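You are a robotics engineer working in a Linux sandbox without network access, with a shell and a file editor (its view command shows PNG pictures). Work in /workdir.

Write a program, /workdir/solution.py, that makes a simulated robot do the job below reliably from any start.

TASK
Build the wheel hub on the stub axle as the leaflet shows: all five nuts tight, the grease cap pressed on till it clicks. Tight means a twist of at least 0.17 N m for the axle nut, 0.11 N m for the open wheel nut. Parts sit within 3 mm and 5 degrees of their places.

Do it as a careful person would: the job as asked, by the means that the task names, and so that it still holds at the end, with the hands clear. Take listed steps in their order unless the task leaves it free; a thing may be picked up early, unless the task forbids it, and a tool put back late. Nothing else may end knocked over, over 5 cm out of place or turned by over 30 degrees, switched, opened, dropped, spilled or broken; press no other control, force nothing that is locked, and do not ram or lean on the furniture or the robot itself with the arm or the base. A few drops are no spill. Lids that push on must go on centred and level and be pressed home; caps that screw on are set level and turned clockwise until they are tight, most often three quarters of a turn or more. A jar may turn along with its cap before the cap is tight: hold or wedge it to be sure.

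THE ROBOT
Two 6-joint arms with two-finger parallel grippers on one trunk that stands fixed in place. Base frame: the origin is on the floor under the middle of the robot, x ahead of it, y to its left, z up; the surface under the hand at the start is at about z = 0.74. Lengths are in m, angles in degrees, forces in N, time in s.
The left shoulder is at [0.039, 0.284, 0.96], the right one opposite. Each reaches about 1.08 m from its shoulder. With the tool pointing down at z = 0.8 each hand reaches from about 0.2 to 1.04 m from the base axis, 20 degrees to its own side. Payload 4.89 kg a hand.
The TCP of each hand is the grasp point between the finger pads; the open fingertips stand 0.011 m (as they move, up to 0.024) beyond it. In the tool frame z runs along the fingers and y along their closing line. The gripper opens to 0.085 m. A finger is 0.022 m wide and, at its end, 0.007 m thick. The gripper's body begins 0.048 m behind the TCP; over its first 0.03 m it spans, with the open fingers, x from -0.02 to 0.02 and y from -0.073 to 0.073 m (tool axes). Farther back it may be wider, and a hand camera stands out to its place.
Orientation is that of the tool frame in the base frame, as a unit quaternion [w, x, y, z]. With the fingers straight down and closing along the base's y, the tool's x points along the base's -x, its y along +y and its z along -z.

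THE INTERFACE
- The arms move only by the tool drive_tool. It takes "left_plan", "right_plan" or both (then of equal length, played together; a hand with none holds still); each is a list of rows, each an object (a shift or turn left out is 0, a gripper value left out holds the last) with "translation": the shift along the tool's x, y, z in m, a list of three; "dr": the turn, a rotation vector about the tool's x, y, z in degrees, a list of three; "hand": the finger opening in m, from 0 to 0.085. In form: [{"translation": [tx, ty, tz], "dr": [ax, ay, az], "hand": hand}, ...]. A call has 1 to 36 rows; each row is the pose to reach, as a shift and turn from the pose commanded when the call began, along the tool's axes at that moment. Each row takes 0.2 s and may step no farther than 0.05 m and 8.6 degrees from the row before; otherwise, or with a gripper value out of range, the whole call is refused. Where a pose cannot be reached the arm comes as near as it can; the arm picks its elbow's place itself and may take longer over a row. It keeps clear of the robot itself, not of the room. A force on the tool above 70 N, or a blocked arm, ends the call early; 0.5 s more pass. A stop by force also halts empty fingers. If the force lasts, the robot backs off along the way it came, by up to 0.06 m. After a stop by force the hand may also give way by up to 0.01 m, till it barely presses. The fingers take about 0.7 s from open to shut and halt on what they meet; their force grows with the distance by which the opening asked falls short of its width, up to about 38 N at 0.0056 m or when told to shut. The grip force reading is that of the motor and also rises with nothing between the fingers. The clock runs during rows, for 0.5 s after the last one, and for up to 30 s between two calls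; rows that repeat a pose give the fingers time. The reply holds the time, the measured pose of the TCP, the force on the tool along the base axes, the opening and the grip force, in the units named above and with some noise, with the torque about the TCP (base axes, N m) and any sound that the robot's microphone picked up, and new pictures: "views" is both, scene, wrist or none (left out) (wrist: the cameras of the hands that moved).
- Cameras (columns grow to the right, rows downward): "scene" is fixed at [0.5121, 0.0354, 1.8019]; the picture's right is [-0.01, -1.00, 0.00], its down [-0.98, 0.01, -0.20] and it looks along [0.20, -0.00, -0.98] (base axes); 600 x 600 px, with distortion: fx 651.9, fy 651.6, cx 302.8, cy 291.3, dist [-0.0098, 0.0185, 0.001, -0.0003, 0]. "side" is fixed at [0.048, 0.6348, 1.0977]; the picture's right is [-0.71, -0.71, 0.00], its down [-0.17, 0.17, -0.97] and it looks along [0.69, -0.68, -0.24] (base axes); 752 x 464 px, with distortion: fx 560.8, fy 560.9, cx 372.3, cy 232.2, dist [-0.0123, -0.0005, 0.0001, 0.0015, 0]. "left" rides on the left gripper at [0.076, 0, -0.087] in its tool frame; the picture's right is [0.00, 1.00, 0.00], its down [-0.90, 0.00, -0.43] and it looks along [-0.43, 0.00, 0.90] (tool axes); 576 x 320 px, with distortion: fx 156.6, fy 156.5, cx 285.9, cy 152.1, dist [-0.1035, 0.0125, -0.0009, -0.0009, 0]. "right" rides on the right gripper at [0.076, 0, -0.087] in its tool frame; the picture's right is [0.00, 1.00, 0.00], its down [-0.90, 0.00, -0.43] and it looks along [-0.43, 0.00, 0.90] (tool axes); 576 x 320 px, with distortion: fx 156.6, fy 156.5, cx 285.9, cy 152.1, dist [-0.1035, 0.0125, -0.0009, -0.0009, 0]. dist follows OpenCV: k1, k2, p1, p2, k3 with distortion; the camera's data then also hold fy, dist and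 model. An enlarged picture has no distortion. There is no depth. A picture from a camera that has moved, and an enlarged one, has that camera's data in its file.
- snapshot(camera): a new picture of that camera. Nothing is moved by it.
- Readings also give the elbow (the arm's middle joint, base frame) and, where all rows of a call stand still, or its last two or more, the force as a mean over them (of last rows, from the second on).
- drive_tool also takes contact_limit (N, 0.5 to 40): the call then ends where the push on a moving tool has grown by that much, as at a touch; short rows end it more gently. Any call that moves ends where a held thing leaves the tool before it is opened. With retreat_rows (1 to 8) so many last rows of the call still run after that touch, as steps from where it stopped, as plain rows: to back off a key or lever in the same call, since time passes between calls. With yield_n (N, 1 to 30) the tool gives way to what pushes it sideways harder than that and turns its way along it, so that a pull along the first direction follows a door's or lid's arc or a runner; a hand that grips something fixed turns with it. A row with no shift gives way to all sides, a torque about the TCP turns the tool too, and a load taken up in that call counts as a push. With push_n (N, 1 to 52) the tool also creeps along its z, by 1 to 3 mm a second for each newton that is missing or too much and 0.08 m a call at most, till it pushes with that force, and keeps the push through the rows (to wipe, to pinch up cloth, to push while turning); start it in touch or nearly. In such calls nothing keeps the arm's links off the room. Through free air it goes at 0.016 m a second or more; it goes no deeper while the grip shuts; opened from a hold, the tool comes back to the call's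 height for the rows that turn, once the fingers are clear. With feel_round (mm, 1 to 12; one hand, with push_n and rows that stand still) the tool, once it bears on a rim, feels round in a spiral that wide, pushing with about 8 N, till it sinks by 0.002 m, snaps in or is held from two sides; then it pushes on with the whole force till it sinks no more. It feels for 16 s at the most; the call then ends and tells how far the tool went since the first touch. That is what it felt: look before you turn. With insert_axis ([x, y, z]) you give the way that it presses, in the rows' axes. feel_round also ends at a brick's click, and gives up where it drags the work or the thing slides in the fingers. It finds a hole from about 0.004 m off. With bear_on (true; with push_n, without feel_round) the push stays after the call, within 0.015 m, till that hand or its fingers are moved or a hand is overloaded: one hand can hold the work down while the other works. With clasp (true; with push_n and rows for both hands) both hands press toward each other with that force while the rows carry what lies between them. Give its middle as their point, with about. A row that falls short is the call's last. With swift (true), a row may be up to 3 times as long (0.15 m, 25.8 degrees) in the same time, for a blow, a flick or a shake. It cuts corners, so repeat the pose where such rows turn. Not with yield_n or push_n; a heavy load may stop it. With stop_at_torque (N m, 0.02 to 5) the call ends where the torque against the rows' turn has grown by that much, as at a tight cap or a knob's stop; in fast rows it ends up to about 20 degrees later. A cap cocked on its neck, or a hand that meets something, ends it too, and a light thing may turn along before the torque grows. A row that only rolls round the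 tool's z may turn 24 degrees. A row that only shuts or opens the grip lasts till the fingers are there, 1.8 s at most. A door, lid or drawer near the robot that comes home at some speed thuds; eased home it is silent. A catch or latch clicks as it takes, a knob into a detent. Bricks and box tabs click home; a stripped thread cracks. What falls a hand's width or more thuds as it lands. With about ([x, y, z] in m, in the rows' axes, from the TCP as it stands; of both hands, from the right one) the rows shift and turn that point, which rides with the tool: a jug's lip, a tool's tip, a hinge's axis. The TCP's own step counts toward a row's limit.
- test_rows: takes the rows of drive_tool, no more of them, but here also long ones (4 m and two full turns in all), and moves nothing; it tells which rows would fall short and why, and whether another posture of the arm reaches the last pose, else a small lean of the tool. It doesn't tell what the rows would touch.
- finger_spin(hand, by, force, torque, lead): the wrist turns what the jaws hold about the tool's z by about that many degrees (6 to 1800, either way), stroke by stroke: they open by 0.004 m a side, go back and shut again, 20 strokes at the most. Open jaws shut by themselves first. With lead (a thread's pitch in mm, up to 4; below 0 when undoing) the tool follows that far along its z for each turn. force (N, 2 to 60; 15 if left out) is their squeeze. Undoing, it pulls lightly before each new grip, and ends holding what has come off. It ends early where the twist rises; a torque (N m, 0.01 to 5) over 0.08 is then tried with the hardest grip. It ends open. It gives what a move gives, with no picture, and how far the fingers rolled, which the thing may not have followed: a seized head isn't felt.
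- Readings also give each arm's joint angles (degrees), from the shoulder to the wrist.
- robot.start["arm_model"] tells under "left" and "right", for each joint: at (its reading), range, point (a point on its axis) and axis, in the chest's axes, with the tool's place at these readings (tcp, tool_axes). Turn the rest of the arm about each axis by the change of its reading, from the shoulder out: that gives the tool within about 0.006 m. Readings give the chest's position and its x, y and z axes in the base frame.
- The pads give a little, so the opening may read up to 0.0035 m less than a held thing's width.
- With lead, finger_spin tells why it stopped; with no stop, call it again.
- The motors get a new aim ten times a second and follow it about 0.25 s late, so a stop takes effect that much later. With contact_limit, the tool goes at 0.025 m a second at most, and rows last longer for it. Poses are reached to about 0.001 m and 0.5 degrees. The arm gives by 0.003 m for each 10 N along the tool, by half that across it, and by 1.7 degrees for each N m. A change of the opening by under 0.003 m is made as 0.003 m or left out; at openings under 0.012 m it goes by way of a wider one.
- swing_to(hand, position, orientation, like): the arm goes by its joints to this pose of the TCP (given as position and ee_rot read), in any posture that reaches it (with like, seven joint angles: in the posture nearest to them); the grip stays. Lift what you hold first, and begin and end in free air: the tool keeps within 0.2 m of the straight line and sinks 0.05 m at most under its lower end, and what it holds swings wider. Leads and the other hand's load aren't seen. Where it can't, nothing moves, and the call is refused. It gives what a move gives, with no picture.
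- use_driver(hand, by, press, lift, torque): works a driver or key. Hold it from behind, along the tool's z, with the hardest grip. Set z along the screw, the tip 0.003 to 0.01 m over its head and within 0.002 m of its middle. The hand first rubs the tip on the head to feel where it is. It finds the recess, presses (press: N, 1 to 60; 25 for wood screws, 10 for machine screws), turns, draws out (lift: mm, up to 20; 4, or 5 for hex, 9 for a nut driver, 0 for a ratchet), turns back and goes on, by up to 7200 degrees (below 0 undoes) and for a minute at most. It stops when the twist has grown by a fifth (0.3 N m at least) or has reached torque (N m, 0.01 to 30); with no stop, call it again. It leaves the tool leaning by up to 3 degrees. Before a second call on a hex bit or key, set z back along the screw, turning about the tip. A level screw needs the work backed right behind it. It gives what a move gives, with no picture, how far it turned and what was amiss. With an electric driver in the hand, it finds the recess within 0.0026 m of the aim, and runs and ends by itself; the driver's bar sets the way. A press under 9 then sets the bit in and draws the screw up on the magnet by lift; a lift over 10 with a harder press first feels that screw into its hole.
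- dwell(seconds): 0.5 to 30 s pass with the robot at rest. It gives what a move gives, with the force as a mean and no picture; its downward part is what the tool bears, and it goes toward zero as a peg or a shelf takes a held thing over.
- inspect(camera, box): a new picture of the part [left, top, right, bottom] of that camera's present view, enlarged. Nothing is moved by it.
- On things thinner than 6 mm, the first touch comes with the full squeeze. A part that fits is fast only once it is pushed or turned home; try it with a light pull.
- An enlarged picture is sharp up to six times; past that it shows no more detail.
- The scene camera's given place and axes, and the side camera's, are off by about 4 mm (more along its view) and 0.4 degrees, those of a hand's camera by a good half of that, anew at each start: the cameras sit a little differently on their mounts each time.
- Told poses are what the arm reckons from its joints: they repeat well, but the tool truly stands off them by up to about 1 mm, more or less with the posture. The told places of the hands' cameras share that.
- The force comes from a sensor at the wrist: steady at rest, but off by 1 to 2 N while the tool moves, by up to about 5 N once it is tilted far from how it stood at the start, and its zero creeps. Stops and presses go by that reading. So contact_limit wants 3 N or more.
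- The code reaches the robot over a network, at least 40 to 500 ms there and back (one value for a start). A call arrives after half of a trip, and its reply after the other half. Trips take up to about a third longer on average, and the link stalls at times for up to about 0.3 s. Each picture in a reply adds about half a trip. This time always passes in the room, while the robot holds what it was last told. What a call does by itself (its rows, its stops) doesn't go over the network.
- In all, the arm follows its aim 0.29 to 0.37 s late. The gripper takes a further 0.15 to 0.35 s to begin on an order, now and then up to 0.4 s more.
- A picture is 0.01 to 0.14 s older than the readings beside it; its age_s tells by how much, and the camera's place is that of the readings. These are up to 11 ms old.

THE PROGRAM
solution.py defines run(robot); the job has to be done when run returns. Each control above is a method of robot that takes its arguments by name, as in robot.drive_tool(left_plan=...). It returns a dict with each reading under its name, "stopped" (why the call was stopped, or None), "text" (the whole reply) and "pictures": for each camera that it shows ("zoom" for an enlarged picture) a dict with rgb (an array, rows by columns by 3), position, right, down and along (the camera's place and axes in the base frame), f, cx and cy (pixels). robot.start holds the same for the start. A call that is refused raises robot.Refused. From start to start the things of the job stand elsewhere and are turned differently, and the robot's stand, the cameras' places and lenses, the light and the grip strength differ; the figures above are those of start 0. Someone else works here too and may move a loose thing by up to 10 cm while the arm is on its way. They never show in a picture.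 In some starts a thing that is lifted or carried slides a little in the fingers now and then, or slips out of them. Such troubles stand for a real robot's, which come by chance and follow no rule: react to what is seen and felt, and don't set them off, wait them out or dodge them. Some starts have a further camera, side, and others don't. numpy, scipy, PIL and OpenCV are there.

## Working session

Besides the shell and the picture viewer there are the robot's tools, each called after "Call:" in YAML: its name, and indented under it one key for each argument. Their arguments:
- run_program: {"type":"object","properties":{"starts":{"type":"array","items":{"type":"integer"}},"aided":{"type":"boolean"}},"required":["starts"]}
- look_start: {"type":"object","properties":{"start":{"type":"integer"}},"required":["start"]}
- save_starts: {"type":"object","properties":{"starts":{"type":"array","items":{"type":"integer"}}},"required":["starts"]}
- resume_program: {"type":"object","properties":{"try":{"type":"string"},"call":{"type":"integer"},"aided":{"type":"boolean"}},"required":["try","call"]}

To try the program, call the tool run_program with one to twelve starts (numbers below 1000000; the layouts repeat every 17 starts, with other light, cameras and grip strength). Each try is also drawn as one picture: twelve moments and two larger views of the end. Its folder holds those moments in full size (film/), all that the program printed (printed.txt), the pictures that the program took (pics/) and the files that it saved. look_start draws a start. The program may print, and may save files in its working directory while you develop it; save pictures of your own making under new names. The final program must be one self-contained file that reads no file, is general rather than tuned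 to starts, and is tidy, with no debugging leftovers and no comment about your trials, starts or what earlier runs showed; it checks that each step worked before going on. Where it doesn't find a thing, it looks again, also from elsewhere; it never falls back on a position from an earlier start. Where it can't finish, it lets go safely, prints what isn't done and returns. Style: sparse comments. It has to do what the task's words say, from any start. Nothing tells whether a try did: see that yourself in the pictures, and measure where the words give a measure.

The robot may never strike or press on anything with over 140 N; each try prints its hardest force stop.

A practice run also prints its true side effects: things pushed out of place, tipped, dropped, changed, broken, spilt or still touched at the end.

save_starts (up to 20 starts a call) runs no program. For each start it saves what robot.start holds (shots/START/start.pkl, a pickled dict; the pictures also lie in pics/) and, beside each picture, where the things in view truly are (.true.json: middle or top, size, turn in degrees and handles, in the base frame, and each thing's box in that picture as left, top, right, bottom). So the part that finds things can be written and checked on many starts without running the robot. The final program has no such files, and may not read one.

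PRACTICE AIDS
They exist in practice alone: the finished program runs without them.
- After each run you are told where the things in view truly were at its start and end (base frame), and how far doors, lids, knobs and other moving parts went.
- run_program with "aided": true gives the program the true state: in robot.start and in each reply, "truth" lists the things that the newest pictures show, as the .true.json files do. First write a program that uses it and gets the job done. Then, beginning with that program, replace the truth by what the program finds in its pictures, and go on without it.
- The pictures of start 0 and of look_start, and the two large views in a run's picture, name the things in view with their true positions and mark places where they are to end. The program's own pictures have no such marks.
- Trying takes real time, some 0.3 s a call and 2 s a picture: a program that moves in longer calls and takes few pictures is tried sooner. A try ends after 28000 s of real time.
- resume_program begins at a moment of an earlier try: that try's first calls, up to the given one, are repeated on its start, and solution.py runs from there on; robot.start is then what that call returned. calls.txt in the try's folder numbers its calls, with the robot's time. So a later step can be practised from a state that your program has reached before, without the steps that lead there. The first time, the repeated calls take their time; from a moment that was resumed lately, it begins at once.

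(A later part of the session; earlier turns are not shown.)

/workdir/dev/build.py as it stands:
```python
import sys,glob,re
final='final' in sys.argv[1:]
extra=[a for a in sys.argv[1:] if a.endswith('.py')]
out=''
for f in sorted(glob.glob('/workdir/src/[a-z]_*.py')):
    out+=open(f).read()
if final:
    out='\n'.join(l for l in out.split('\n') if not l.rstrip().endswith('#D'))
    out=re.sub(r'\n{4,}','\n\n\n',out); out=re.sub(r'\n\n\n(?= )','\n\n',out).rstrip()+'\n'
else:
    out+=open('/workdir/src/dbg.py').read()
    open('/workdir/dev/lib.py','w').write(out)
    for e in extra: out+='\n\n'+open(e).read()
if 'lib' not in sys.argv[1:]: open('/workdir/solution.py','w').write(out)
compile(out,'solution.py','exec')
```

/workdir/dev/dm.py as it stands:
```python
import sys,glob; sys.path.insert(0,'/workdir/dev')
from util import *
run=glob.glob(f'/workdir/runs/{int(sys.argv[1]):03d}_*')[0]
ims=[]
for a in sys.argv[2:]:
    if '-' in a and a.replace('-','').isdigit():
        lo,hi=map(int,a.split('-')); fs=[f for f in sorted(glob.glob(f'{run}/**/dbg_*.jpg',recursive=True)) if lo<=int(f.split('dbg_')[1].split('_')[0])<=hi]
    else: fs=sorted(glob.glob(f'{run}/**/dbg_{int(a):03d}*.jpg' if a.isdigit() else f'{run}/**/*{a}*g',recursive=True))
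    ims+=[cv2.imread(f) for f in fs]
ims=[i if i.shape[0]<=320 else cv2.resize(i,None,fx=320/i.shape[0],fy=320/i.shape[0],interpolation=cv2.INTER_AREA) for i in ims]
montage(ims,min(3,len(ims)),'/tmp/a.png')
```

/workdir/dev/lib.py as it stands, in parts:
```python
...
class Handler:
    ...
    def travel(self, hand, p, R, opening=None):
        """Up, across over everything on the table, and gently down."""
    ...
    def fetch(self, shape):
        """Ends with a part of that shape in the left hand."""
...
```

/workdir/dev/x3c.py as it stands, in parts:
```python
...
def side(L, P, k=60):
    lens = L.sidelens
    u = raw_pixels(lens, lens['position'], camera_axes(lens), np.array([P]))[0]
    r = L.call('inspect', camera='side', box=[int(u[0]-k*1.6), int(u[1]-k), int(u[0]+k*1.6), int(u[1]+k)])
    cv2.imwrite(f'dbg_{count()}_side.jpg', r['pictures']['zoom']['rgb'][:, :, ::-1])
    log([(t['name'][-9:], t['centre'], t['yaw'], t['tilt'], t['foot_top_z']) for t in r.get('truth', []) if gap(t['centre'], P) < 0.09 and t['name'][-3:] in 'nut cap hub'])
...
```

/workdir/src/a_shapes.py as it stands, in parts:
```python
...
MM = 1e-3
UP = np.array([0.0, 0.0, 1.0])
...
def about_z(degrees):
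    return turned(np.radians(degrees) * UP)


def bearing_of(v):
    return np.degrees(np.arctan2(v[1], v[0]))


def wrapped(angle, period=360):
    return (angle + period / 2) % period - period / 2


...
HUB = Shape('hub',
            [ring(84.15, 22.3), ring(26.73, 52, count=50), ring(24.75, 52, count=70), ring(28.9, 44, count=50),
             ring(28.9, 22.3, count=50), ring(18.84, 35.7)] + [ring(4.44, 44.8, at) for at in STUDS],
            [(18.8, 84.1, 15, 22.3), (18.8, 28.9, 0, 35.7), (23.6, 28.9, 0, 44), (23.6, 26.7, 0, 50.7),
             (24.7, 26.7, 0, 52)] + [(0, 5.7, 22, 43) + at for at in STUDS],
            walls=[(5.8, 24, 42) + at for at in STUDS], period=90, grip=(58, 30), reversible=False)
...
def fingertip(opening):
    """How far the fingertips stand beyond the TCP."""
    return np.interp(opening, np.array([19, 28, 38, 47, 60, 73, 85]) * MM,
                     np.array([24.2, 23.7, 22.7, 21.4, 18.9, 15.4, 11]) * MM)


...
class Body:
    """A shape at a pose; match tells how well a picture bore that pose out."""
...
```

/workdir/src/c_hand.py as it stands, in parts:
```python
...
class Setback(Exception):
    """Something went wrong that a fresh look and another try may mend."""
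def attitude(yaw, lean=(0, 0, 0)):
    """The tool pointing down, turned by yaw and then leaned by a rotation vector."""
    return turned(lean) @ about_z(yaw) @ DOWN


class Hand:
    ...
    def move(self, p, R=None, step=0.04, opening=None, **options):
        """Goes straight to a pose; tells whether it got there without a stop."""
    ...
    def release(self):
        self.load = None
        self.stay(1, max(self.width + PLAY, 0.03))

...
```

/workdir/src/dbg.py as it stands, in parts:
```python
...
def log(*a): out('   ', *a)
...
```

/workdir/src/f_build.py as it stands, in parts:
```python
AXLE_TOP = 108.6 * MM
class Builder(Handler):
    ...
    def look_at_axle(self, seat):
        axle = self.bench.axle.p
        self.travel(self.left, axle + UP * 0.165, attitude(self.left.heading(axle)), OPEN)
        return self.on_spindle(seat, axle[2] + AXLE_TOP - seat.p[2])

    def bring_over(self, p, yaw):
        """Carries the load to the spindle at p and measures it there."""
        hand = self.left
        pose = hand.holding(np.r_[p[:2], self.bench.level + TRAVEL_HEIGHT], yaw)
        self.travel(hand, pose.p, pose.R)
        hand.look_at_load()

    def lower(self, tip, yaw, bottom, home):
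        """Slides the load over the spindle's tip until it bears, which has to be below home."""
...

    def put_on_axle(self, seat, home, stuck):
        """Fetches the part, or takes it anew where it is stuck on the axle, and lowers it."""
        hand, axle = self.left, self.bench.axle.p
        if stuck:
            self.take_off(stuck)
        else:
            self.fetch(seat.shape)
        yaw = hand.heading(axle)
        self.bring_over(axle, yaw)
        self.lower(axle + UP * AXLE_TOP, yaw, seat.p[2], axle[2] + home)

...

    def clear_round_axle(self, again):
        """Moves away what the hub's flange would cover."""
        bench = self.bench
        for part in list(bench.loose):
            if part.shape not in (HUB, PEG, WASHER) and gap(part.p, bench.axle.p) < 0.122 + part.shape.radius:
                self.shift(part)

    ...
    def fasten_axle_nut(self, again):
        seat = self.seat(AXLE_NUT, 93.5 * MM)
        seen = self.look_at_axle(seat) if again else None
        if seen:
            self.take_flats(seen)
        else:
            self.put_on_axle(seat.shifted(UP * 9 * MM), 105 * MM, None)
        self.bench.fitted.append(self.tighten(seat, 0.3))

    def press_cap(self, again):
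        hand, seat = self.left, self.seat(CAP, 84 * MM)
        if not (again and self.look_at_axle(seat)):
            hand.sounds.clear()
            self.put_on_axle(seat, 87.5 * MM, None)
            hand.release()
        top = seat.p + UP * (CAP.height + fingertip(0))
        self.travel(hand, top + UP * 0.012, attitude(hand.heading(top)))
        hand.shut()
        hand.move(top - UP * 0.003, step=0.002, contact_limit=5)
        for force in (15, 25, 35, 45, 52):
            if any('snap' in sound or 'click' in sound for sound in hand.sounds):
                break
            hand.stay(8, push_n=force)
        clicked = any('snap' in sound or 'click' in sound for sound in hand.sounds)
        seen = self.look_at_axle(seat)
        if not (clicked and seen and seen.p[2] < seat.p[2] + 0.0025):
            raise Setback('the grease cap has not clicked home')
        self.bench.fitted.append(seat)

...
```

Call:
run_program:
  starts: [0]

```text
start 0: the program ran to its end; ended at 390 s after 230 calls; force stops 0; side effects: none; picture: runs/013_start0/film.png
truly, at the start (base frame, m): sealed bearing middle [0.645, -0.131, 0.747], turned -77.0 degrees; sealed bearing middle [0.553, -0.16, 0.747], turned 85.0 degrees; spacer tube middle [0.641, -0.058, 0.751], turned 158.0 degrees; wheel hub middle [0.659, 0.341, 0.766], turned -17.0 degrees; thrust washer middle [0.675, -0.215, 0.759], turned -114.0 degrees; axle nut middle [0.764, -0.02, 0.747], turned -126.0 degrees; grease cap middle [0.857, -0.003, 0.756], turned 91.0 degrees; open wheel nut middle [0.732, -0.076, 0.749], turned 72.0 degrees; open wheel nut middle [0.793, 0.194, 0.749], turned -164.0 degrees; open wheel nut middle [0.651, 0.006, 0.749], turned -173.0 degrees; open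 wheel nut middle [0.774, -0.18, 0.749], turned 67.0 degrees; washer peg middle [0.675, -0.215, 0.751], turned -114.0 degrees
truly, at the end (base frame, m): sealed bearing middle [0.72, 0.1, 0.787], turned -63.0 degrees; sealed bearing middle [0.72, 0.1, 0.828], turned 111.0 degrees; spacer tube middle [0.72, 0.099, 0.805], turned 172.0 degrees; wheel hub middle [0.72, 0.1, 0.806], turned -33.0 degrees; thrust washer middle [0.675, -0.215, 0.759], turned -114.0 degrees; axle nut middle [0.659, -0.087, 0.747], turned -130.0 degrees; grease cap middle [0.857, -0.003, 0.756], turned 91.0 degrees; open wheel nut middle [0.732, -0.076, 0.749], turned 72.0 degrees; open wheel nut middle [0.809, 0.228, 0.749], turned -110.0 degrees; open wheel nut middle [0.629, -0.028, 0.749], turned 170.0 degrees; open wheel nut middle [0.774, -0.18, 0.749], turned 67.0 degrees
setback: the bearing is stuck
setback: the bearing is stuck
setback: the bearing is stuck
setback: the bearing is stuck
setback: the bearing is stuck
setback: the bearing is stuck
setback: the bearing is stuck
Not done: outer bearing, washer, axle nut, grease cap, wheel nut 1, wheel nut 2, wheel nut 3, wheel nut 4 (the bearing is stuck).
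```

```bash
cd /workdir && sed -i 's/dbg_{int(a):03d}/dbg_{int(a):04d}/' dev/dm.py && grep -v '^\[' runs/013_start0/log.txt | cut -c1-260 | head -70; grep -n "feel_round" runs/013_start0/log.txt | cut -c1-400 | head
```

```text
    ===== finding the parts
    mount left [-5.65  2.15  5.79] [-0.13  0.04  0.13] 0.9913793103448276
    mount right [ 0.78  1.1  -0.01] [ 0.12  0.02 -0.18] 1.0
    large <stub axle [715.2  95.6 739.4] yaw -0.3 lean [-0.  0.] m 0.91> [0.91, 0.51, 0.56, 0.56]
    large <leaflet [1064.3   17.6  739.7] yaw 17.1 lean [-0.  0.] m 1.00> [1.0, 1.0, 1.0, 1.0]
    axle <stub axle [721.1  98.9 739.2] yaw -0.1 lean [-0.  0.] m 0.96>
    axle <stub axle [720.9  99.  739.5] yaw -0.1 lean [-0.1 -0. ] m 0.99>
    large <hub [661.7 340.  736.5] yaw 28.9 lean [-0.  0.] m 0.84> [0.84, 0.58, 0.54, 0.51]
    stock hub(662,340,740 0.84) peg(674,-215,740 1.00) washer(674,-215,754 1.00) spacer(641,-58,740 0.99) grease cap(856,-5,740 0.91) wheel nut(651,6,740 0.97) wheel nut(731,-77,740 0.96) wheel nut(773,-181,740 0.92) axle nut(764,-21,740 0.91) bearing(553,-160
    ===== inner bearing
    grip <tool [ 644.3 -131.1  767.9] yaw 150.0 lean [ 0. -0.] m 0.00> room 16.2
    look <bearing [ 644.3 -131.1  739.5] yaw 6.3 lean [0. 0.] m 0.81> -> <bearing [ 645.7 -131.5  739.4] yaw 6.3 lean [0. 0.] m 0.98>
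    load <bearing [ 0.3 -0.  28.4] yaw 143.7 lean [0.3 0.1] m 0.98> -> <bearing [ 0.6 -0.  27.9] yaw 143.7 lean [0.3 0.1] m 0.97>
    lowered <bearing [721.2  99.4 779.8] yaw 20.3 lean [-0.2 -0.1] m 0.97> off [0.28 0.38] lowest 40.2
    spindle <bearing [721.5  99.  779.2] yaw -0.0 lean [-0.6 -0.1] m 0.95> off [ 0.6   0.02 -0.31]
    ===== spacer
    grip <tool [641.4 -58.4 771.2] yaw 150.0 lean [ 0. -0.] m 0.00> room 16.3
    look <spacer [641.4 -58.4 739.5] yaw 0.0 lean [-0.  0.] m 0.99> -> <spacer [642.1 -58.6 739.9] yaw 0.0 lean [-0.1 -0. ] m 0.97>
    load <spacer [-0.  -0.1 32.1] yaw 150.0 lean [ 0.3 -0.3] m 0.97> -> <spacer [ 0.1 -0.  31.7] yaw 150.1 lean [ 0.3 -0.3] m 0.96>
    lowered <spacer [720.9  99.3 794.2] yaw 14.0 lean [-0.1 -0.1] m 0.96> off [-0.08  0.29] lowest 54.6
    spindle <spacer [720.7  99.2 794.5] yaw -0.0 lean [ 0.1 -0.1] m 0.95> off [-0.22  0.24  1.  ]
    ===== making room for the hub
    grip <tool [651.1   5.5 772.7] yaw -143.2 lean [ 0. -0.] m 0.00> room 14.5
    look <wheel nut [651.1   5.5 739.5] yaw 6.8 lean [0. 0.] m 0.97> -> <wheel nut [650.9   5.8 740.1] yaw 6.5 lean [ 0. -0.] m 0.98>
    grip <tool [763.9 -20.7 767.4] yaw -156.5 lean [ 0. -0.] m 0.00> room 16.0
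    look <axle nut [763.9 -20.7 739.5] yaw -6.5 lean [0. 0.] m 0.91> -> <axle nut [764.7 -19.5 739.8] yaw -6.2 lean [-0.  0.] m 0.98>
    grip <tool [793.2 191.6 772.7] yaw 105.2 lean [ 0. -0.] m 0.00> room 15.8
    look <wheel nut [793.2 191.6 739.5] yaw 15.2 lean [-0.  0.] m 0.90> -> <wheel nut [793.3 193.4 740.8] yaw 15.8 lean [-0. -0.] m 0.99>
    ===== hub
    grip <tool [661.7 340.  788.8] yaw 180.0 lean [ 0. -0.] m 0.00> room 16.3
    look <hub [661.7 340.  739.5] yaw 28.9 lean [-0.  0.] m 0.84> -> <hub [659.9 340.8 740.2] yaw 27.7 lean [-0.1 -0.1] m 0.91>
    load <hub [ 0.4 -0.1 49. ] yaw 152.4 lean [ 0.2 -0.1] m 0.91> -> <hub [ 0.3 -0.2 48.9] yaw 152.5 lean [ 0.2 -0.2] m 0.89>
    lowered <hub [720.7  99.2 780.5] yaw 11.4 lean [0.  0.1] m 0.89> off [-0.12  0.16] lowest 40.9
    spindle <hub [720.9  98.9 780.1] yaw 11.5 lean [-0.4 -0.5] m 0.87> off [ 0.03 -0.1   0.56]
    ===== outer bearing
    grip <tool [ 552.9 -160.   767.9] yaw 140.0 lean [ 0. -0.] m 0.00> room 16.2
    look <bearing [ 552.9 -160.   739.5] yaw -5.2 lean [0. 0.] m 0.87> -> <bearing [ 553.9 -161.   739.5] yaw -5.2 lean [-0.  0.] m 0.96>
    load <bearing [ 0.2 -0.  28.7] yaw 144.9 lean [ 0.1 -0. ] m 0.96> -> <bearing [ 0.5 -0.  28.5] yaw 145.0 lean [ 0.1 -0. ] m 0.98>
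    lowered <bearing [721.   99.1 825.1] yaw 19.3 lean [0.  0.2] m 0.98> off [0.16 0.07] lowest 85.5
    spindle <bearing [722.   99.  819.2] yaw 2.6 lean [1.8 2. ] m 0.94> off [ 1.06 -0.    3.7 ]
    SETBACK the bearing is stuck
    stock peg(674,-215,740 1.00) washer(674,-215,754 1.00) grease cap(856,-5,740 0.91) axle nut(658,-88,740 0.97) wheel nut(731,-77,740 0.96) wheel nut(809,225,740 0.95) wheel nut(629,-28,740 0.94) wheel nut(773,-181,740 0.92)
    spindle <bearing [722.   98.8 819.5] yaw 1.6 lean [1.8 2.1] m 0.94> off [ 1.05 -0.23  3.95]
    SETBACK the bearing is stuck
    stock peg(674,-215,740 1.00) washer(674,-215,754 1.00) axle nut(658,-88,740 0.98) grease cap(856,-5,740 0.91) wheel nut(731,-77,740 0.96) wheel nut(809,226,740 0.94) wheel nut(773,-181,740 0.93) wheel nut(629,-28,740 0.93)
    spindle <bearing [721.9  98.8 819.2] yaw 3.6 lean [1.7 2. ] m 0.94> off [ 0.99 -0.21  3.68]
    SETBACK the bearing is stuck
    stock peg(674,-215,740 1.00) washer(674,-215,754 1.00) grease cap(856,-5,740 0.91) axle nut(658,-88,740 0.97) wheel nut(731,-77,740 0.96) wheel nut(809,226,740 0.94) wheel nut(629,-28,740 0.93) wheel nut(773,-181,740 0.92)
    spindle <bearing [721.8  98.8 819.8] yaw 2.0 lean [1.8 2.1] m 0.94> off [ 0.91 -0.18  4.29]
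    SETBACK the bearing is stuck
    stock peg(674,-215,740 1.00) washer(674,-215,754 1.00) grease cap(856,-5,740 0.91) axle nut(658,-88,740 0.98) wheel nut(731,-77,740 0.96) wheel nut(809,226,740 0.94) wheel nut(629,-28,740 0.93) wheel nut(773,-181,740 0.92)
    spindle <bearing [722.   98.9 819.3] yaw 3.2 lean [1.7 2. ] m 0.94> off [ 1.05 -0.07  3.76]
    SETBACK the bearing is stuck
    stock peg(674,-215,740 1.00) washer(674,-215,754 1.00) axle nut(658,-88,740 0.97) grease cap(856,-5,740 0.91) wheel nut(731,-77,740 0.96) wheel nut(809,225,740 0.95) wheel nut(629,-28,740 0.93) wheel nut(773,-181,740 0.92)
    spindle <bearing [722.   98.9 819.3] yaw 3.0 lean [1.7 2. ] m 0.94> off [ 1.04 -0.11  3.77]
    SETBACK the bearing is stuck
    stock peg(674,-215,740 1.00) washer(674,-215,754 1.00) grease cap(856,-5,740 0.91) axle nut(658,-88,740 0.95) wheel nut(731,-77,740 0.96) wheel nut(809,226,740 0.94) wheel nut(629,-28,740 0.94) wheel nut(773,-181,740 0.92)
    spindle <bearing [721.9  99.  819.2] yaw 3.0 lean [1.8 2. ] m 0.96> off [ 1.03 -0.05  3.69]
    SETBACK the bearing is stuck
```

```bash
cd /workdir && python3 - <<'E'
s=open('src/f_build.py').read()
old=s[s.index("    def put_on_axle"):s.index("    def clear_round_axle")]
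new='''    def put_on_axle(self, seat, home):
        axle = self.bench.axle.p
        yaw = self.left.heading(axle)
        self.fetch(seat.shape)
        self.bring_over(axle, yaw)
        self.lower(axle + UP * AXLE_TOP, yaw, seat.p[2], axle[2] + home)

    def tamp(self, part, seat, force):
        """Presses down a ring that hangs on the axle, with one fingertip on its high side."""
        hand, opening = self.left, 0.046 if part.shape is HUB else 0.024
        heading = hand.heading(seat.p)
        R = attitude(heading + wrapped(bearing_of(part.axis) + 90 - heading, 180))
        top = seat.p + UP * (part.shape.height + fingertip(opening))
        self.travel(hand, top + UP * (part.p[2] - seat.p[2] + 0.01), R, opening)
        hand.move(top - UP * 0.006, R, 0.002, contact_limit=force)

    def mount(self, shape, height, home, again):
        seat = self.seat(shape, height)
        if not (again and self.look_at_axle(seat)):
            self.put_on_axle(seat, home)
            self.left.release()
        for force in (12, 20, 30, None):
            seen = self.look_at_axle(seat)
            if seen and seen.p[2] < seat.p[2] + 0.0018 and seen.tilt < 2:
                self.bench.fitted.append(Body(shape, seat.p, about_z(seen.yaw)))
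                return
            if not (seen and force):
                raise Setback(f'the {shape.name} is not in its seat')
            self.tamp(seen, seat, force)

'''
s=s.replace(old,new).replace("105 * MM, None)","105 * MM)").replace("87.5 * MM, None)","87.5 * MM)")
open('src/f_build.py','w').write(s)
E
python3 dev/build.py; tail -3 runs/013_start0/calls.txt; grep -n "outer bearing" -A14 runs/013_start0/log.txt | cut -c1-200 | head -5
```

```text
228 385.4 s drive_tool
229 385.5 s inspect
230 389.8 s drive_tool
122:    ===== outer bearing
123-    grip <tool [ 552.9 -160.   767.9] yaw 140.0 lean [ 0. -0.] m 0.00> room 16.2
124-[117] 241.8 L drive_ n9 h60  [ 552.7 -160.3  888.9] yaw -39.6 [ 0.1 -0.1] F [ 0.4 -0.6  0.8] T [0.08 0.07 0.01] w 60.4 g 0.0 
125-[118] 245.9 L drive_ n17  {'contact_limit': 8} [ 553.2 -160.1  809.8] yaw -40.2 [ 0.1 -0.1] F [-0.3 -0.9  1.2] T [ 0.11 -0.04  0.02] w 60.4 g 0.1 
126-    look <bearing [ 552.9 -160.   739.5] yaw -5.2 lean [0. 0.] m 0.87> -> <bearing [ 553.9 -161.   739.5] yaw -5.2 lean [-0.  0.] m 0.96>
```

Call:
run_program:
  starts: [0,1,2,6,8,11]

```text
start 0: the program ran to its end; ended at 1700 s after 661 calls; force stops 0; side effects: none; picture: runs/014_start0/film.png
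truly, at the start (base frame, m): sealed bearing middle [0.645, -0.131, 0.747], turned -77.0 degrees; sealed bearing middle [0.553, -0.16, 0.747], turned 85.0 degrees; spacer tube middle [0.641, -0.058, 0.751], turned 158.0 degrees; wheel hub middle [0.659, 0.341, 0.766], turned -17.0 degrees; thrust washer middle [0.675, -0.215, 0.759], turned -114.0 degrees; axle nut middle [0.764, -0.02, 0.747], turned -126.0 degrees; grease cap middle [0.857, -0.003, 0.756], turned 91.0 degrees; open wheel nut middle [0.732, -0.076, 0.749], turned 72.0 degrees; open wheel nut middle [0.793, 0.194, 0.749], turned -164.0 degrees; open wheel nut middle [0.651, 0.006, 0.749], turned -173.0 degrees; open wheel nut middle [0.774, -0.18, 0.749], turned 67.0 degrees; washer peg middle [0.675, -0.215, 0.751], turned -114.0 degrees
truly, at the end (base frame, m): sealed bearing middle [0.72, 0.1, 0.787], turned -66.0 degrees; sealed bearing middle [0.72, 0.1, 0.823], turned 100.0 degrees; spacer tube middle [0.72, 0.1, 0.805], turned 165.0 degrees; wheel hub middle [0.72, 0.1, 0.806], turned -48.0 degrees; thrust washer middle [0.72, 0.1, 0.831], turned -111.0 degrees; axle nut middle [0.72, 0.1, 0.84], turned -163.0 degrees; grease cap middle [0.72, 0.1, 0.84], turned 97.0 degrees; open wheel nut middle [0.79, 0.096, 0.813], turned 90.0 degrees; open wheel nut middle [0.724, 0.169, 0.813], turned 118.0 degrees; open wheel nut middle [0.65, 0.103, 0.813], turned 148.0 degrees; open wheel nut middle [0.582, -0.159, 0.75], turned 139.0 degrees
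setback: the fingers did not close squarely on the bearing
setback: the wheel nut binds before its seat
setback: the wheel nut binds before its seat
setback: the wheel nut binds before its seat
setback: the wheel nut binds before its seat
setback: the wheel nut binds before its seat
setback: the wheel nut binds before its seat
setback: the wheel nut slipped out of the fingers
setback: neither hand gets at the wheel nut
setback: neither hand gets at the wheel nut
setback: neither hand gets at the wheel nut
setback: neither hand gets at the wheel nut
setback: no wheel nut is at hand
setback: neither hand gets at the wheel nut
Not done: wheel nut 4 (neither hand gets at the wheel nut).

start 1: the program ran to its end; ended at 510 s after 240 calls; force stops 0; side effects: none; picture: runs/014_start1/film.png
truly, at the start (base frame, m): sealed bearing middle [0.912, 0.01, 0.747], turned 24.0 degrees; sealed bearing middle [0.714, -0.118, 0.747], turned -31.0 degrees; spacer tube middle [0.738, 0.166, 0.751], turned -47.0 degrees; wheel hub middle [0.866, 0.425, 0.766], turned 151.0 degrees; thrust washer middle [0.721, -0.26, 0.759], turned -78.0 degrees; axle nut middle [0.78, -0.006, 0.747], turned 125.0 degrees; grease cap middle [0.659, 0.041, 0.756], turned -9.0 degrees; open wheel nut middle [0.826, 0.275, 0.749], turned -155.0 degrees; open wheel nut middle [0.683, 0.196, 0.749], turned -5.0 degrees; open wheel nut middle [0.881, -0.118, 0.749], turned 7.0 degrees; open wheel nut middle [0.806, -0.116, 0.749], turned -9.0 degrees; washer peg middle [0.721, -0.26, 0.751], turned -78.0 degrees
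truly, at the end (base frame, m): sealed bearing middle [0.82, 0.1, 0.823], turned 29.0 degrees; sealed bearing middle [0.82, 0.1, 0.787], turned -14.0 degrees; spacer tube middle [0.82, 0.1, 0.805], turned -51.0 degrees; wheel hub middle [0.82, 0.1, 0.806], turned 128.0 degrees; thrust washer middle [0.682, -0.259, 0.75], turned -81.0 degrees; axle nut middle [0.771, -0.052, 0.747], turned 130.0 degrees; grease cap middle [0.659, 0.041, 0.756], turned -9.0 degrees; open wheel nut middle [0.826, 0.275, 0.749], turned -155.0 degrees; open wheel nut middle [0.683, 0.196, 0.749], turned -5.0 degrees; open wheel nut middle [0.881, -0.118, 0.749], turned 7.0 degrees; open wheel nut middle [0.806, -0.116, 0.749], turned -9.0 degrees
setback: the fingers did not close squarely on the washer
setback: the fingers did not close squarely on the washer
setback: neither hand gets at the washer
setback: neither hand gets at the washer
setback: neither hand gets at the washer
setback: neither hand gets at the washer
setback: neither hand gets at the washer
Not done: washer, axle nut, grease cap, wheel nut 1, wheel nut 2, wheel nut 3, wheel nut 4 (neither hand gets at the washer).

start 2: the program ran to its end; ended at 2013 s after 705 calls; force stops 0; side effects: none; picture: runs/014_start2/film.png
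truly, at the start (base frame, m): sealed bearing middle [0.928, 0.181, 0.747], turned -179.0 degrees; sealed bearing middle [0.698, 0.003, 0.747], turned -154.0 degrees; spacer tube middle [0.619, 0.144, 0.751], turned 158.0 degrees; wheel hub middle [0.821, 0.406, 0.766], turned -109.0 degrees; thrust washer middle [0.716, -0.088, 0.759], turned -70.0 degrees; axle nut middle [0.921, 0.1, 0.747], turned -87.0 degrees; grease cap middle [0.848, -0.037, 0.756], turned -107.0 degrees; open wheel nut middle [0.694, 0.249, 0.749], turned 129.0 degrees; open wheel nut middle [0.936, -0.184, 0.749], turned -29.0 degrees; open wheel nut middle [0.729, -0.206, 0.749], turned -121.0 degrees; open wheel nut middle [0.838, -0.152, 0.749], turned 177.0 degrees; washer peg middle [0.716, -0.088, 0.751], turned -70.0 degrees
truly, at the end (base frame, m): sealed bearing middle [0.77, 0.15, 0.823], turned 170.0 degrees; sealed bearing middle [0.77, 0.15, 0.787], turned -142.0 degrees; spacer tube middle [0.77, 0.15, 0.805], turned 151.0 degrees; wheel hub middle [0.77, 0.149, 0.806], turned -138.0 degrees; thrust washer middle [0.77, 0.149, 0.831], turned -116.0 degrees; axle nut middle [0.77, 0.15, 0.84], turned -153.0 degrees; grease cap middle [0.77, 0.149, 0.84], turned -95.0 degrees; open wheel nut middle [0.84, 0.146, 0.813], turned 150.0 degrees; open wheel nut middle [0.77, 0.309, 0.749], turned 30.0 degrees; open wheel nut middle [0.7, 0.153, 0.813], turned -90.0 degrees; open wheel nut middle [0.773, 0.219, 0.813], turned 118.0 degrees
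setback: the bearing is not where it was seen
setback: the wheel nut slipped out of the fingers
setback: the wheel nut binds before its seat
setback: the wheel nut binds before its seat
setback: the wheel nut binds before its seat
setback: the wheel nut binds before its seat
setback: the wheel nut binds before its seat
setback: the wheel nut binds before its seat
setback: the wheel nut binds before its seat
setback: the wheel nut jams on its way down
setback: the wheel nut binds before its seat
setback: the wheel nut binds before its seat
Not done: wheel nut 3, wheel nut 4 (the wheel nut binds before its seat).

start 6: the program ran to its end; ended at 1531 s after 590 calls; force stops 0; side effects: none; picture: runs/014_start6/film.png
truly, at the start (base frame, m): sealed bearing middle [0.668, 0.014, 0.747], turned 1.0 degrees; sealed bearing middle [0.785, -0.069, 0.747], turned -174.0 degrees; spacer tube middle [0.935, 0.234, 0.751], turned -112.0 degrees; wheel hub middle [0.728, 0.318, 0.766], turned -158.0 degrees; thrust washer middle [0.676, -0.171, 0.759], turned -70.0 degrees; axle nut middle [0.847, -0.026, 0.747], turned -108.0 degrees; grease cap middle [0.919, -0.1, 0.756], turned 97.0 degrees; open wheel nut middle [0.985, 0.041, 0.749], turned 129.0 degrees; open wheel nut middle [0.88, 0.038, 0.749], turned -22.0 degrees; open wheel nut middle [0.92, 0.011, 0.749], turned 15.0 degrees; open wheel nut middle [0.701, 0.153, 0.749], turned -168.0 degrees; washer peg middle [0.676, -0.171, 0.751], turned -70.0 degrees
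truly, at the end (base frame, m): sealed bearing middle [0.82, 0.15, 0.823], turned 3.0 degrees; sealed bearing middle [0.82, 0.15, 0.787], turned -167.0 degrees; spacer tube middle [0.82, 0.15, 0.805], turned -119.0 degrees; wheel hub middle [0.82, 0.15, 0.806], turned -178.0 degrees; thrust washer middle [0.82, 0.151, 0.831], turned -24.0 degrees; axle nut middle [0.82, 0.15, 0.84], turned -91.0 degrees; grease cap middle [0.82, 0.15, 0.84], turned 110.0 degrees; open wheel nut middle [0.985, 0.041, 0.749], turned 129.0 degrees; open wheel nut middle [0.871, 0.103, 0.813], turned -72.0 degrees; open wheel nut middle [0.867, 0.202, 0.813], turned 79.0 degrees; open wheel nut middle [0.768, 0.198, 0.813], turned 169.0 degrees
setback: the wheel nut binds before its seat
setback: the wheel nut is not where it was seen
setback: the wheel nut is not where it was seen
setback: the wheel nut is not where it was seen
setback: the wheel nut is not where it was seen
setback: the wheel nut is not where it was seen
setback: the wheel nut is not where it was seen
setback: the wheel nut is not where it was seen
Not done: wheel nut 4 (the wheel nut is not where it was seen).

start 8: the program ran to its end; ended at 1502 s after 417 calls; force stops 0; side effects: none; picture: runs/014_start8/film.png
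truly, at the start (base frame, m): sealed bearing middle [0.653, -0.013, 0.747], turned 37.0 degrees; sealed bearing middle [0.923, 0.186, 0.747], turned 43.0 degrees; spacer tube middle [0.864, 0.075, 0.751], turned 177.0 degrees; wheel hub middle [0.725, 0.403, 0.766], turned -78.0 degrees; thrust washer middle [0.673, -0.112, 0.759], turned -99.0 degrees; axle nut middle [0.761, 0.058, 0.747], turned 5.0 degrees; grease cap middle [0.945, -0.17, 0.756], turned 33.0 degrees; open wheel nut middle [1.008, 0.214, 0.749], turned 87.0 degrees; open wheel nut middle [0.775, 0.139, 0.749], turned -130.0 degrees; open wheel nut middle [0.927, 0.313, 0.749], turned 153.0 degrees; open wheel nut middle [0.977, 0.105, 0.749], turned 46.0 degrees; washer peg middle [0.673, -0.112, 0.751], turned -99.0 degrees
truly, at the end (base frame, m): sealed bearing middle [0.82, 0.25, 0.787], turned 50.0 degrees; sealed bearing middle [0.82, 0.25, 0.823], turned 36.0 degrees; spacer tube middle [0.82, 0.25, 0.805], turned 176.0 degrees; wheel hub middle [0.82, 0.25, 0.806], turned -106.0 degrees; thrust washer middle [0.82, 0.25, 0.831], turned -110.0 degrees; axle nut middle [0.82, 0.25, 0.84], turned -29.0 degrees; grease cap middle [0.82, 0.25, 0.84], turned 58.0 degrees; open wheel nut middle [0.854, 0.189, 0.813], turned 90.0 degrees; open wheel nut middle [0.759, 0.216, 0.813], turned -60.0 degrees; open wheel nut middle [0.882, 0.284, 0.813], turned -177.0 degrees; open wheel nut middle [0.786, 0.311, 0.813], turned -30.0 degrees

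start 11: the program ran to its end; ended at 1774 s after 509 calls; force stops 0; side effects: none; picture: runs/014_start11/film.png
truly, at the start (base frame, m): sealed bearing middle [0.838, -0.256, 0.747], turned 176.0 degrees; sealed bearing middle [0.654, 0.043, 0.747], turned -109.0 degrees; spacer tube middle [1.025, -0.146, 0.751], turned 54.0 degrees; wheel hub middle [0.817, 0.223, 0.766], turned 65.0 degrees; thrust washer middle [0.657, -0.28, 0.759], turned -122.0 degrees; axle nut middle [0.717, -0.126, 0.747], turned 104.0 degrees; grease cap middle [0.676, -0.033, 0.756], turned 88.0 degrees; open wheel nut middle [0.808, -0.051, 0.749], turned -108.0 degrees; open wheel nut middle [0.89, -0.12, 0.749], turned 41.0 degrees; open wheel nut middle [0.901, -0.221, 0.749], turned 12.0 degrees; open wheel nut middle [0.589, -0.211, 0.749], turned -97.0 degrees; washer peg middle [0.657, -0.28, 0.751], turned -122.0 degrees
truly, at the end (base frame, m): sealed bearing middle [0.77, 0.1, 0.823], turned -180.0 degrees; sealed bearing middle [0.77, 0.1, 0.787], turned -106.0 degrees; spacer tube middle [0.77, 0.1, 0.805], turned 73.0 degrees; wheel hub middle [0.771, 0.1, 0.806], turned 46.0 degrees; thrust washer middle [0.771, 0.099, 0.831], turned -112.0 degrees; axle nut middle [0.77, 0.1, 0.84], turned 80.0 degrees; grease cap middle [0.771, 0.1, 0.84], turned 61.0 degrees; open wheel nut middle [0.701, 0.099, 0.813], turned -26.0 degrees; open wheel nut middle [0.77, 0.17, 0.813], turned 2.0 degrees; open wheel nut middle [0.772, 0.03, 0.813], turned 2.0 degrees; open wheel nut middle [0.841, 0.101, 0.813], turned -86.0 degrees
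setback: the wheel nut binds before its seat
setback: the wheel nut binds before its seat
setback: the wheel nut binds before its seat
```

```bash
cd /workdir; cat > dev/lg.sh <<'E'
#!/bin/bash
# lg.sh RUN START 'section' [after] [cols]
f=/workdir/runs/$(printf %03d $1)_start$2/log.txt
grep -m1 -A${4:-40} -- "$3" $f | cut -c1-${5:-210}
E
chmod +x dev/lg.sh; for s in 0 2 6 8 11; do echo "--- $s"; awk '/===== wheel nut 1/{p=1} p' runs/014_start$s/log.txt | grep -E "=====|lowered|stud|spindle|finger|SETB|twists|feel" | sed -E "s/\{'hand': 'left', 'by': 1800, 'lead': 1.5, 'torque': [0-9.]+\}//; s/stopped: the twist at the wrist rose to the torque asked for/TWIST/; s/<wheel nut//" | cut -c1-190 | head -22; done
```

```text
--- 0
    ===== wheel nut 1
    stud <stud [789.5 113.4 801.8] yaw 11.9 lean [0. 0.] m 0.00> -> <stud [790.6 111.  801.8] yaw 9.3 lean [ 0. -0.] m 0.95>
    lowered  [790.  110.7 812.8] yaw 41.5 lean [ 0.  -0.1] m 1.00> off [-0.65 -0.32] lowest 73.3
[300] 783.0 L finger    [788.8 111.  842. ] yaw -168.1 [ 0.  -0.2] F [-0.9  0.1  0.4] T [-0.06 -0.11 -0.01] w 29.1 g 0.1 fingers rolled: 1080.0 | strokes: 7
    spindle  [789.3 110.8 808.4] yaw -17.8 lean [ 0.  -0.1] m 1.00> off [-1.39 -0.25  6.64]
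[303] 849.8 L finger    [789.2 111.1 837.3] yaw -167.6 [-0.7  0.5] F [ 0.5 -0.3  0.5] T [ 0.07  0.05 -0.01] w 29.1 g 0.1 fingers rolled: 960.0 | strokes: 6
    spindle  [789.2 110.9 804.5] yaw -17.4 lean [ 0.1 -0.1] m 0.94> off [-1.47 -0.15  2.73]
[306] 877.4 L finger    [788.5 110.4 837.3] yaw 10.0 [-0.2  0.2] F [ 0.  -0.1 -0.1] T [-0.01 -0.03 -0.02] w 29.1 g 0.0 fingers rolled: 105.0 | strokes: 3 | TWIST
    spindle  [789.1 110.4 804.2] yaw -18.9 lean [-0.2  0.1] m 0.95> off [-1.54 -0.58  2.48]
    SETBACK the wheel nut binds before its seat
    spindle  [789.8 110.3 804.5] yaw -18.8 lean [ 0.  -0.3] m 0.97> off [ 0.37 -3.07  2.74]
[329] 913.4 L finger    [789.7 110.1 838.3] yaw 9.8 [-0.2 -0.1] F [ 0.2 -0.9 -0.4] T [ 0.11  0.01 -0.01] w 29.1 g 0.0 fingers rolled: 0.0 | strokes: 2 | TWIST
    spindle  [789.1 109.9 804.3] yaw -19.2 lean [-0.2 -0. ] m 0.96> off [-0.76 -0.45  2.53]
    SETBACK the wheel nut binds before its seat
    spindle  [789.5 110.  803.9] yaw -19.1 lean [ 0.  -0.4] m 0.96> off [ 0.05 -3.39  2.19]
[352] 950.7 L finger    [789.5 109.  837.5] yaw 8.9 [-0.4  0.1] F [ 0.  -0.7 -0.2] T [ 0.06  0.04 -0.03] w 29.1 g 0.0 fingers rolled: 0.0 | strokes: 2 | TWIST
    spindle  [789.7 108.9 803.9] yaw -20.1 lean [-0.1 -0.2] m 0.94> off [ 0.14 -1.06  2.14]
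    SETBACK the wheel nut binds before its seat
    spindle  [789.5 109.  804.7] yaw -20.1 lean [ 0.1 -0.2] m 0.97> off [ 0.04 -4.43  2.95]
[375] 987.7 L finger    [790.3 108.4 837.9] yaw 8.3 [-0.5  0.1] F [ 0.4 -1.4  0.3] T [ 0.2   0.07 -0.03] w 29.1 g 0.0 fingers rolled: 0.0 | strokes: 2 | TWIST
    spindle  [789.6 108.2 804. ] yaw -20.7 lean [-0.1 -0.2] m 0.96> off [ 0.11 -0.81  2.28]
    SETBACK the wheel nut binds before its seat
--- 2
    ===== wheel nut 1
    stud <stud [840.1 155.  801.9] yaw 4.7 lean [0. 0.] m 0.00> -> <stud [840.9 152.7 802. ] yaw 2.7 lean [ 0. -0.] m 0.90>
    lowered  [840.3 152.8 812.9] yaw 34.6 lean [-0.  0.] m 1.00> off [-0.59  0.05] lowest 73.2
[298] 829.8 L finger    [839.9 151.6 843. ] yaw -165.3 [0.3 0. ] F [-0.1  0.4 -0. ] T [-0.08  0.03 -0.01] w 29.3 g 0.1 fingers rolled: 1070.0 | strokes: 7
    spindle  [840.3 151.8 808.2] yaw -15.2 lean [ 0.1 -0.5] m 0.99> off [-0.6  -0.91  6.26]
[301] 894.4 L finger    [839.3 152.5 837.8] yaw -165.6 [-0.4 -0.6] F [ 0.2 -0.2 -0.1] T [ 0.    0.02 -0.01] w 29.3 g 0.1 fingers rolled: 960.0 | strokes: 6
    spindle  [839.7 152.  804. ] yaw -15.4 lean [-0.1 -0.1] m 0.93> off [-1.16 -0.72  2.09]
[304] 921.6 L finger    [839.2 151.3 836.4] yaw 2.3 [-0.1 -0.1] F [ 0.1  0.4 -0.1] T [ 0.03  0.04 -0.02] w 29.3 g 0.0 fingers rolled: 110.0 | strokes: 3 | TWIST
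    spindle  [839.8 151.3 803.9] yaw -26.6 lean [-0.1 -0. ] m 0.94> off [-1.12 -1.48  2.  ]
    twists [0.   0.14 0.27 0.41] rest -0.016666666666666666
    ===== wheel nut 2
    SETBACK the wheel nut slipped out of the fingers
    spindle  [698.1 150.2 800.8] yaw -22.1 lean [0.3 0.1] m 0.39> off [-2.28  2.87 -1.18]
    stud <stud [700.3 147.3 801.9] yaw -178.4 lean [0. 0.] m 0.00> -> <stud [700.8 150.6 801.9] yaw 179.7 lean [ 0. -0.] m 0.94>
    lowered  [700.3 150.6 812.9] yaw 32.0 lean [-0.1  0.3] m 1.00> off [-0.43  0.05] lowest 73.2
[367] 1096.0 L finger    [700.  151.  842.1] yaw -158.6 [-0.3  0.5] F [ 0.5  0.5 -0.2] T [-0.03  0.06 -0.02] w 29.3 g 0.1 fingers rolled: 1060.0 | strokes: 7
    spindle  [700.6 151.2 808.1] yaw -8.5 lean [ 0.2 -0.5] m 0.95> off [-0.17  0.62  6.19]
[370] 1158.6 L finger    [701.3 152.4 839.4] yaw -158.9 [-0.5  0.3] F [ 0.3  0.2 -0.4] T [-0.01  0.06 -0.02] w 29.3 g 0.1 fingers rolled: 900.0 | strokes: 6
    spindle  [700.7 152.  804.6] yaw -9.1 lean [ 0.1 -0.4] m 0.90> off [-0.07  1.42  2.68]
[373] 1194.2 L finger    [700.3 152.7 836.8] yaw -0.5 [ 0.3 -0.2] F [ 0.1 -0.1 -0.1] T [-0.03  0.02 -0.03] w 29.3 g 0.2 fingers rolled: 182.0 | strokes: 4 | TWIST
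    spindle  [700.1 152.8 804.1] yaw -30.0 lean [-0. -0.] m 0.94> off [-0.73  2.2   2.14]
    SETBACK the wheel nut binds before its seat
--- 6
    ===== wheel nut 1
    stud <stud [879.  110.6 802.8] yaw -33.6 lean [0. 0.] m 0.00> -> <stud [878.5 109.1 802.8] yaw -35.6 lean [-0. -0.] m 0.99>
    lowered  [878.5 109.2 813.7] yaw -64.0 lean [0.  0.1] m 1.00> off [-0.03  0.06] lowest 73.2
[298] 772.1 L finger    [877.6 109.2 843.3] yaw -163.7 [-0.3 -0.9] F [0.6 0.5 0.3] T [-0.04  0.09  0.01] w 29.3 g 0.0 fingers rolled: 1030.0 | strokes: 7
    spindle  [877.4 108.9 809.2] yaw -13.6 lean [ 0.  -0.3] m 0.98> off [-1.08 -0.19  6.46]
[301] 837.4 L finger    [877.5 109.1 838.7] yaw -163.7 [ 0.2 -0.6] F [-0.2  0.5 -0.3] T [-0.01 -0.01  0.  ] w 29.3 g 0.1 fingers rolled: 960.0 | strokes: 6
    spindle  [877.3 109.1 805.3] yaw -13.7 lean [ 0.  -0.2] m 0.94> off [-1.2  -0.05  2.53]
[304] 864.4 L finger    [876.7 108.8 837.3] yaw -37.2 [-0.2  0.5] F [ 0.   0.1 -0.5] T [-0.04  0.05  0.  ] w 29.3 g 0.1 fingers rolled: 160.0 | strokes: 3 | TWIST
    spindle  [877.2 108.3 804.8] yaw -5.4 lean [-0.1 -0.3] m 0.88> off [-1.32 -0.84  1.98]
    twists [0.   0.22 0.26] rest -0.0033333333333333335
    ===== wheel nut 2
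    stud <stud [764.1 190.5 802.8] yaw 144.0 lean [0. 0.] m 0.00> -> <stud [765.5 191.8 802.7] yaw 143.0 lean [-0. -0.] m 0.98>
    lowered  [765.2 191.7 813.6] yaw -6.3 lean [-0.3 -0. ] m 1.00> off [-0.3  -0.04] lowest 73.1
[330] 963.2 L finger    [764.8 192.8 843.3] yaw -156.2 [-0.7 -0.7] F [0.2 0.4 0.3] T [-0.04  0.02  0.  ] w 29.3 g 0.1 fingers rolled: 1020.0 | strokes: 7
    spindle  [764.6 192.3 808.9] yaw -6.0 lean [-0.1 -0.1] m 0.95> off [-0.99  0.52  6.11]
[333] 1026.3 L finger    [764.9 192.3 840.1] yaw -156.2 [ 0.2 -0.2] F [0.1 0.2 0. ] T [0.   0.02 0.  ] w 29.3 g 0.1 fingers rolled: 900.0 | strokes: 6
    spindle  [764.4 192.1 805. ] yaw -5.9 lean [-0.  -0.2] m 0.89> off [-1.15  0.37  2.25]
[336] 1062.6 L finger    [765.5 192.7 837.9] yaw 23.0 [0.4 0.5] F [-0.5 -0.1  0.2] T [ 0.05 -0.04  0.  ] w 29.3 g 0.1 fingers rolled: 229.0 | strokes: 4 | TWIST
    spindle  [764.9 192.5 804.7] yaw -6.7 lean [-0.1 -0.1] m 0.85> off [-0.68  0.78  1.9 ]
    twists [0.   0.11 0.26 0.34] rest 0.006666666666666667
    ===== wheel nut 3
    stud <stud [863.5 204.7 802.8] yaw 52.3 lean [0. 0.] m 0.00> -> <stud [864.7 204.9 802.8] yaw 51.0 lean [ 0. -0.] m 0.99>
--- 8
    ===== wheel nut 1
    stud <stud [871.6 298.9 801.6] yaw 43.8 lean [0. 0.] m 0.00> -> <stud [874.1 297.5 801.6] yaw 41.3 lean [ 0. -0.] m 0.94>
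    lowered  [874.2 297.2 812. ] yaw 14.4 lean [ 0.1 -0.2] m 0.98> off [ 0.07 -0.27] lowest 72.7
[271] 735.5 L finger    [873.3 297.  841.6] yaw -146.2 [-0.   0.5] F [0.  0.6 0.3] T [-0.12  0.04 -0.02] w 29.3 g 0.0 fingers rolled: 1090.0 | strokes: 7
    spindle  [872.9 296.8 807.5] yaw 4.2 lean [ 0.2 -0.4] m 0.95> off [-1.15 -0.69  5.92]
[274] 798.4 L finger    [873.7 296.5 837.6] yaw -146.0 [0.3 0.9] F [-0.3 -1.   0.9] T [0.13 0.   0.01] w 29.3 g 0.0 fingers rolled: 900.0 | strokes: 6
    spindle  [873.4 296.6 803.9] yaw 3.8 lean [ 0.1 -0.3] m 0.91> off [-0.7  -0.91  2.33]
[277] 824.4 L finger    [874.4 296.  836. ] yaw -77.7 [-0.3 -0.2] F [-0.4  0.6  0.8] T [-0.06 -0.05  0.  ] w 29.3 g 0.0 fingers rolled: 130.0 | strokes: 3 | TWIST
    spindle  [874.7 295.1 803.1] yaw 13.4 lean [ 0.1 -0.1] m 0.86> off [ 0.64 -2.39  1.54]
    twists [0.   0.11 0.22 0.33] rest 0.01
    ===== wheel nut 2
    stud <stud [767.3 205.7 801.6] yaw -140.3 lean [0. 0.] m 0.00> -> <stud [767.1 207.7 801.5] yaw -141.2 lean [ 0. -0.] m 0.91>
    lowered  [766.6 207.4 812.2] yaw 69.7 lean [0.1 0.1] m 0.99> off [-0.5  -0.35] lowest 72.9
[304] 930.2 L finger    [765.6 207.5 841.2] yaw -160.5 [ 0.  -0.7] F [-0.3  0.1 -0.1] T [-0.05 -0.08  0.  ] w 29.3 g 0.0 fingers rolled: 1100.0 | strokes: 7
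    spindle  [765.  207.2 807.5] yaw -10.3 lean [ 0.1 -0.5] m 0.89> off [-2.08 -0.55  5.94]
[307] 996.5 L finger    [766.1 207.4 836.5] yaw -160.0 [-0.   0.1] F [-0.7  0.1  0.1] T [-0.01 -0.04  0.03] w 29.3 g 0.0 fingers rolled: 960.0 | strokes: 6
    spindle  [765.6 207.1 803.8] yaw -9.9 lean [-0.  -0.4] m 0.94> off [-1.52 -0.64  2.17]
[310] 1022.5 L finger    [765.6 207.5 836.8] yaw -20.9 [-0.1 -0.3] F [-0.5 -0.3  0.1] T [ 0.03 -0.13 -0.01] w 29.3 g 0.1 fingers rolled: 83.0 | strokes: 3 | TWIST
    spindle  [766.5 207.3 802.7] yaw 9.3 lean [ 0.  -0.6] m 0.77> off [-0.64 -0.46  1.07]
    twists [0.   0.14 0.18 0.29 0.38] rest 0.01
    ===== wheel nut 3
    stud <stud [777.6 305.4 801.6] yaw 128.4 lean [0. 0.] m 0.00> -> <stud [779.3 306.  801.5] yaw 126.9 lean [-0. -0.] m 0.98>
--- 11
    ===== wheel nut 1
    stud <stud [839.7 118.3 802. ] yaw 15.7 lean [0. 0.] m 0.00> -> <stud [840.3 116.4 802. ] yaw 13.3 lean [ 0. -0.] m 0.90>
    lowered  [839.9 116.  812.6] yaw 45.4 lean [ 0.  -0.2] m 1.00> off [-0.47 -0.45] lowest 72.9
[260] 765.0 L finger    [838.5 115.2 842.7] yaw -164.7 [ 0.6 -0.2] F [ 0.5  0.1 -1.1] T [-0.01  0.07 -0.01] w 29.0 g 0.0 fingers rolled: 1080.0 | strokes: 7
    spindle  [838.1 115.2 807.9] yaw -14.6 lean [-0.1 -0.4] m 0.98> off [-2.22 -1.19  5.85]
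[263] 830.1 L finger    [838.5 115.9 836.8] yaw -164.5 [ 0.4 -0.6] F [ 0.3 -0.5 -0.4] T [ 0.01  0.11 -0.02] w 29.0 g 0.2 fingers rolled: 960.0 | strokes: 6
    spindle  [837.8 115.7 804. ] yaw -14.2 lean [-0.2 -0.1] m 0.94> off [-2.47 -0.74  1.94]
[266] 857.9 L finger    [837.4 114.1 837.4] yaw 12.3 [-0.5  0.1] F [ 0.9 -0.3 -0.9] T [ 0.07  0.11 -0.01] w 29.0 g 0.1 fingers rolled: 109.0 | strokes: 3 | TWIST
    spindle  [838.9 114.2 804.5] yaw -16.1 lean [-0.1 -0.1] m 0.94> off [-1.41 -2.22  2.43]
    SETBACK the wheel nut binds before its seat
    spindle  [839.9 114.4 804.3] yaw -16.0 lean [ 0.1 -0.5] m 0.91> off [ 0.26 -3.93  2.27]
[293] 904.0 L finger    [839.3 113.8 837.5] yaw 12.4 [-0.2 -0.1] F [ 0.7  0.1 -0.9] T [ 0.03  0.08 -0.01] w 29.0 g 0.1 fingers rolled: 1.0 | strokes: 2 | TWIST
    spindle  [839.1 113.7 803.9] yaw -16.3 lean [ 0.  -0.2] m 0.94> off [-0.81 -0.67  1.91]
    twists [0.   0.17 0.26 0.39] rest -0.013333333333333334
    ===== wheel nut 2
    stud <stud [703.8  84.7 802. ] yaw -167.9 lean [0. 0.] m 0.00> -> <stud [702.8  90.  802. ] yaw -170.3 lean [ 0. -0.] m 0.98>
    lowered  [702.2  89.6 812.5] yaw 102.3 lean [-0.1 -0.1] m 0.93> off [-0.67 -0.37] lowest 72.8
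[339] 1069.3 L finger    [701.2  90.9 841.9] yaw -167.3 [-0.3 -0.2] F [ 0.4  0.3 -0.2] T [-0.06  0.09 -0.02] w 29.0 g 0.0 fingers rolled: 1080.0 | strokes: 7
    spindle  [700.8  90.6 807.9] yaw -16.7 lean [-0.1 -0.3] m 1.00> off [-2.1   0.65  5.89]
[342] 1133.0 L finger    [700.8  88.1 838. ] yaw -166.9 [ 0.3 -0.2] F [ 0.6  0.2 -1.2] T [-0.01  0.03 -0.01] w 29.0 g 0.1 fingers rolled: 900.0 | strokes: 6
    spindle  [700.7  88.1 804.4] yaw -16.5 lean [-0.2 -0.3] m 0.95> off [-2.1  -1.86  2.39]
[345] 1160.5 L finger    [701.5  87.8 837.8] yaw -107.2 [0.2 0.3] F [ 0.3 -0.4 -0.6] T [ 0.04  0.03 -0.02] w 29.0 g 0.1 fingers rolled: 130.0 | strokes: 3 | TWIST
```

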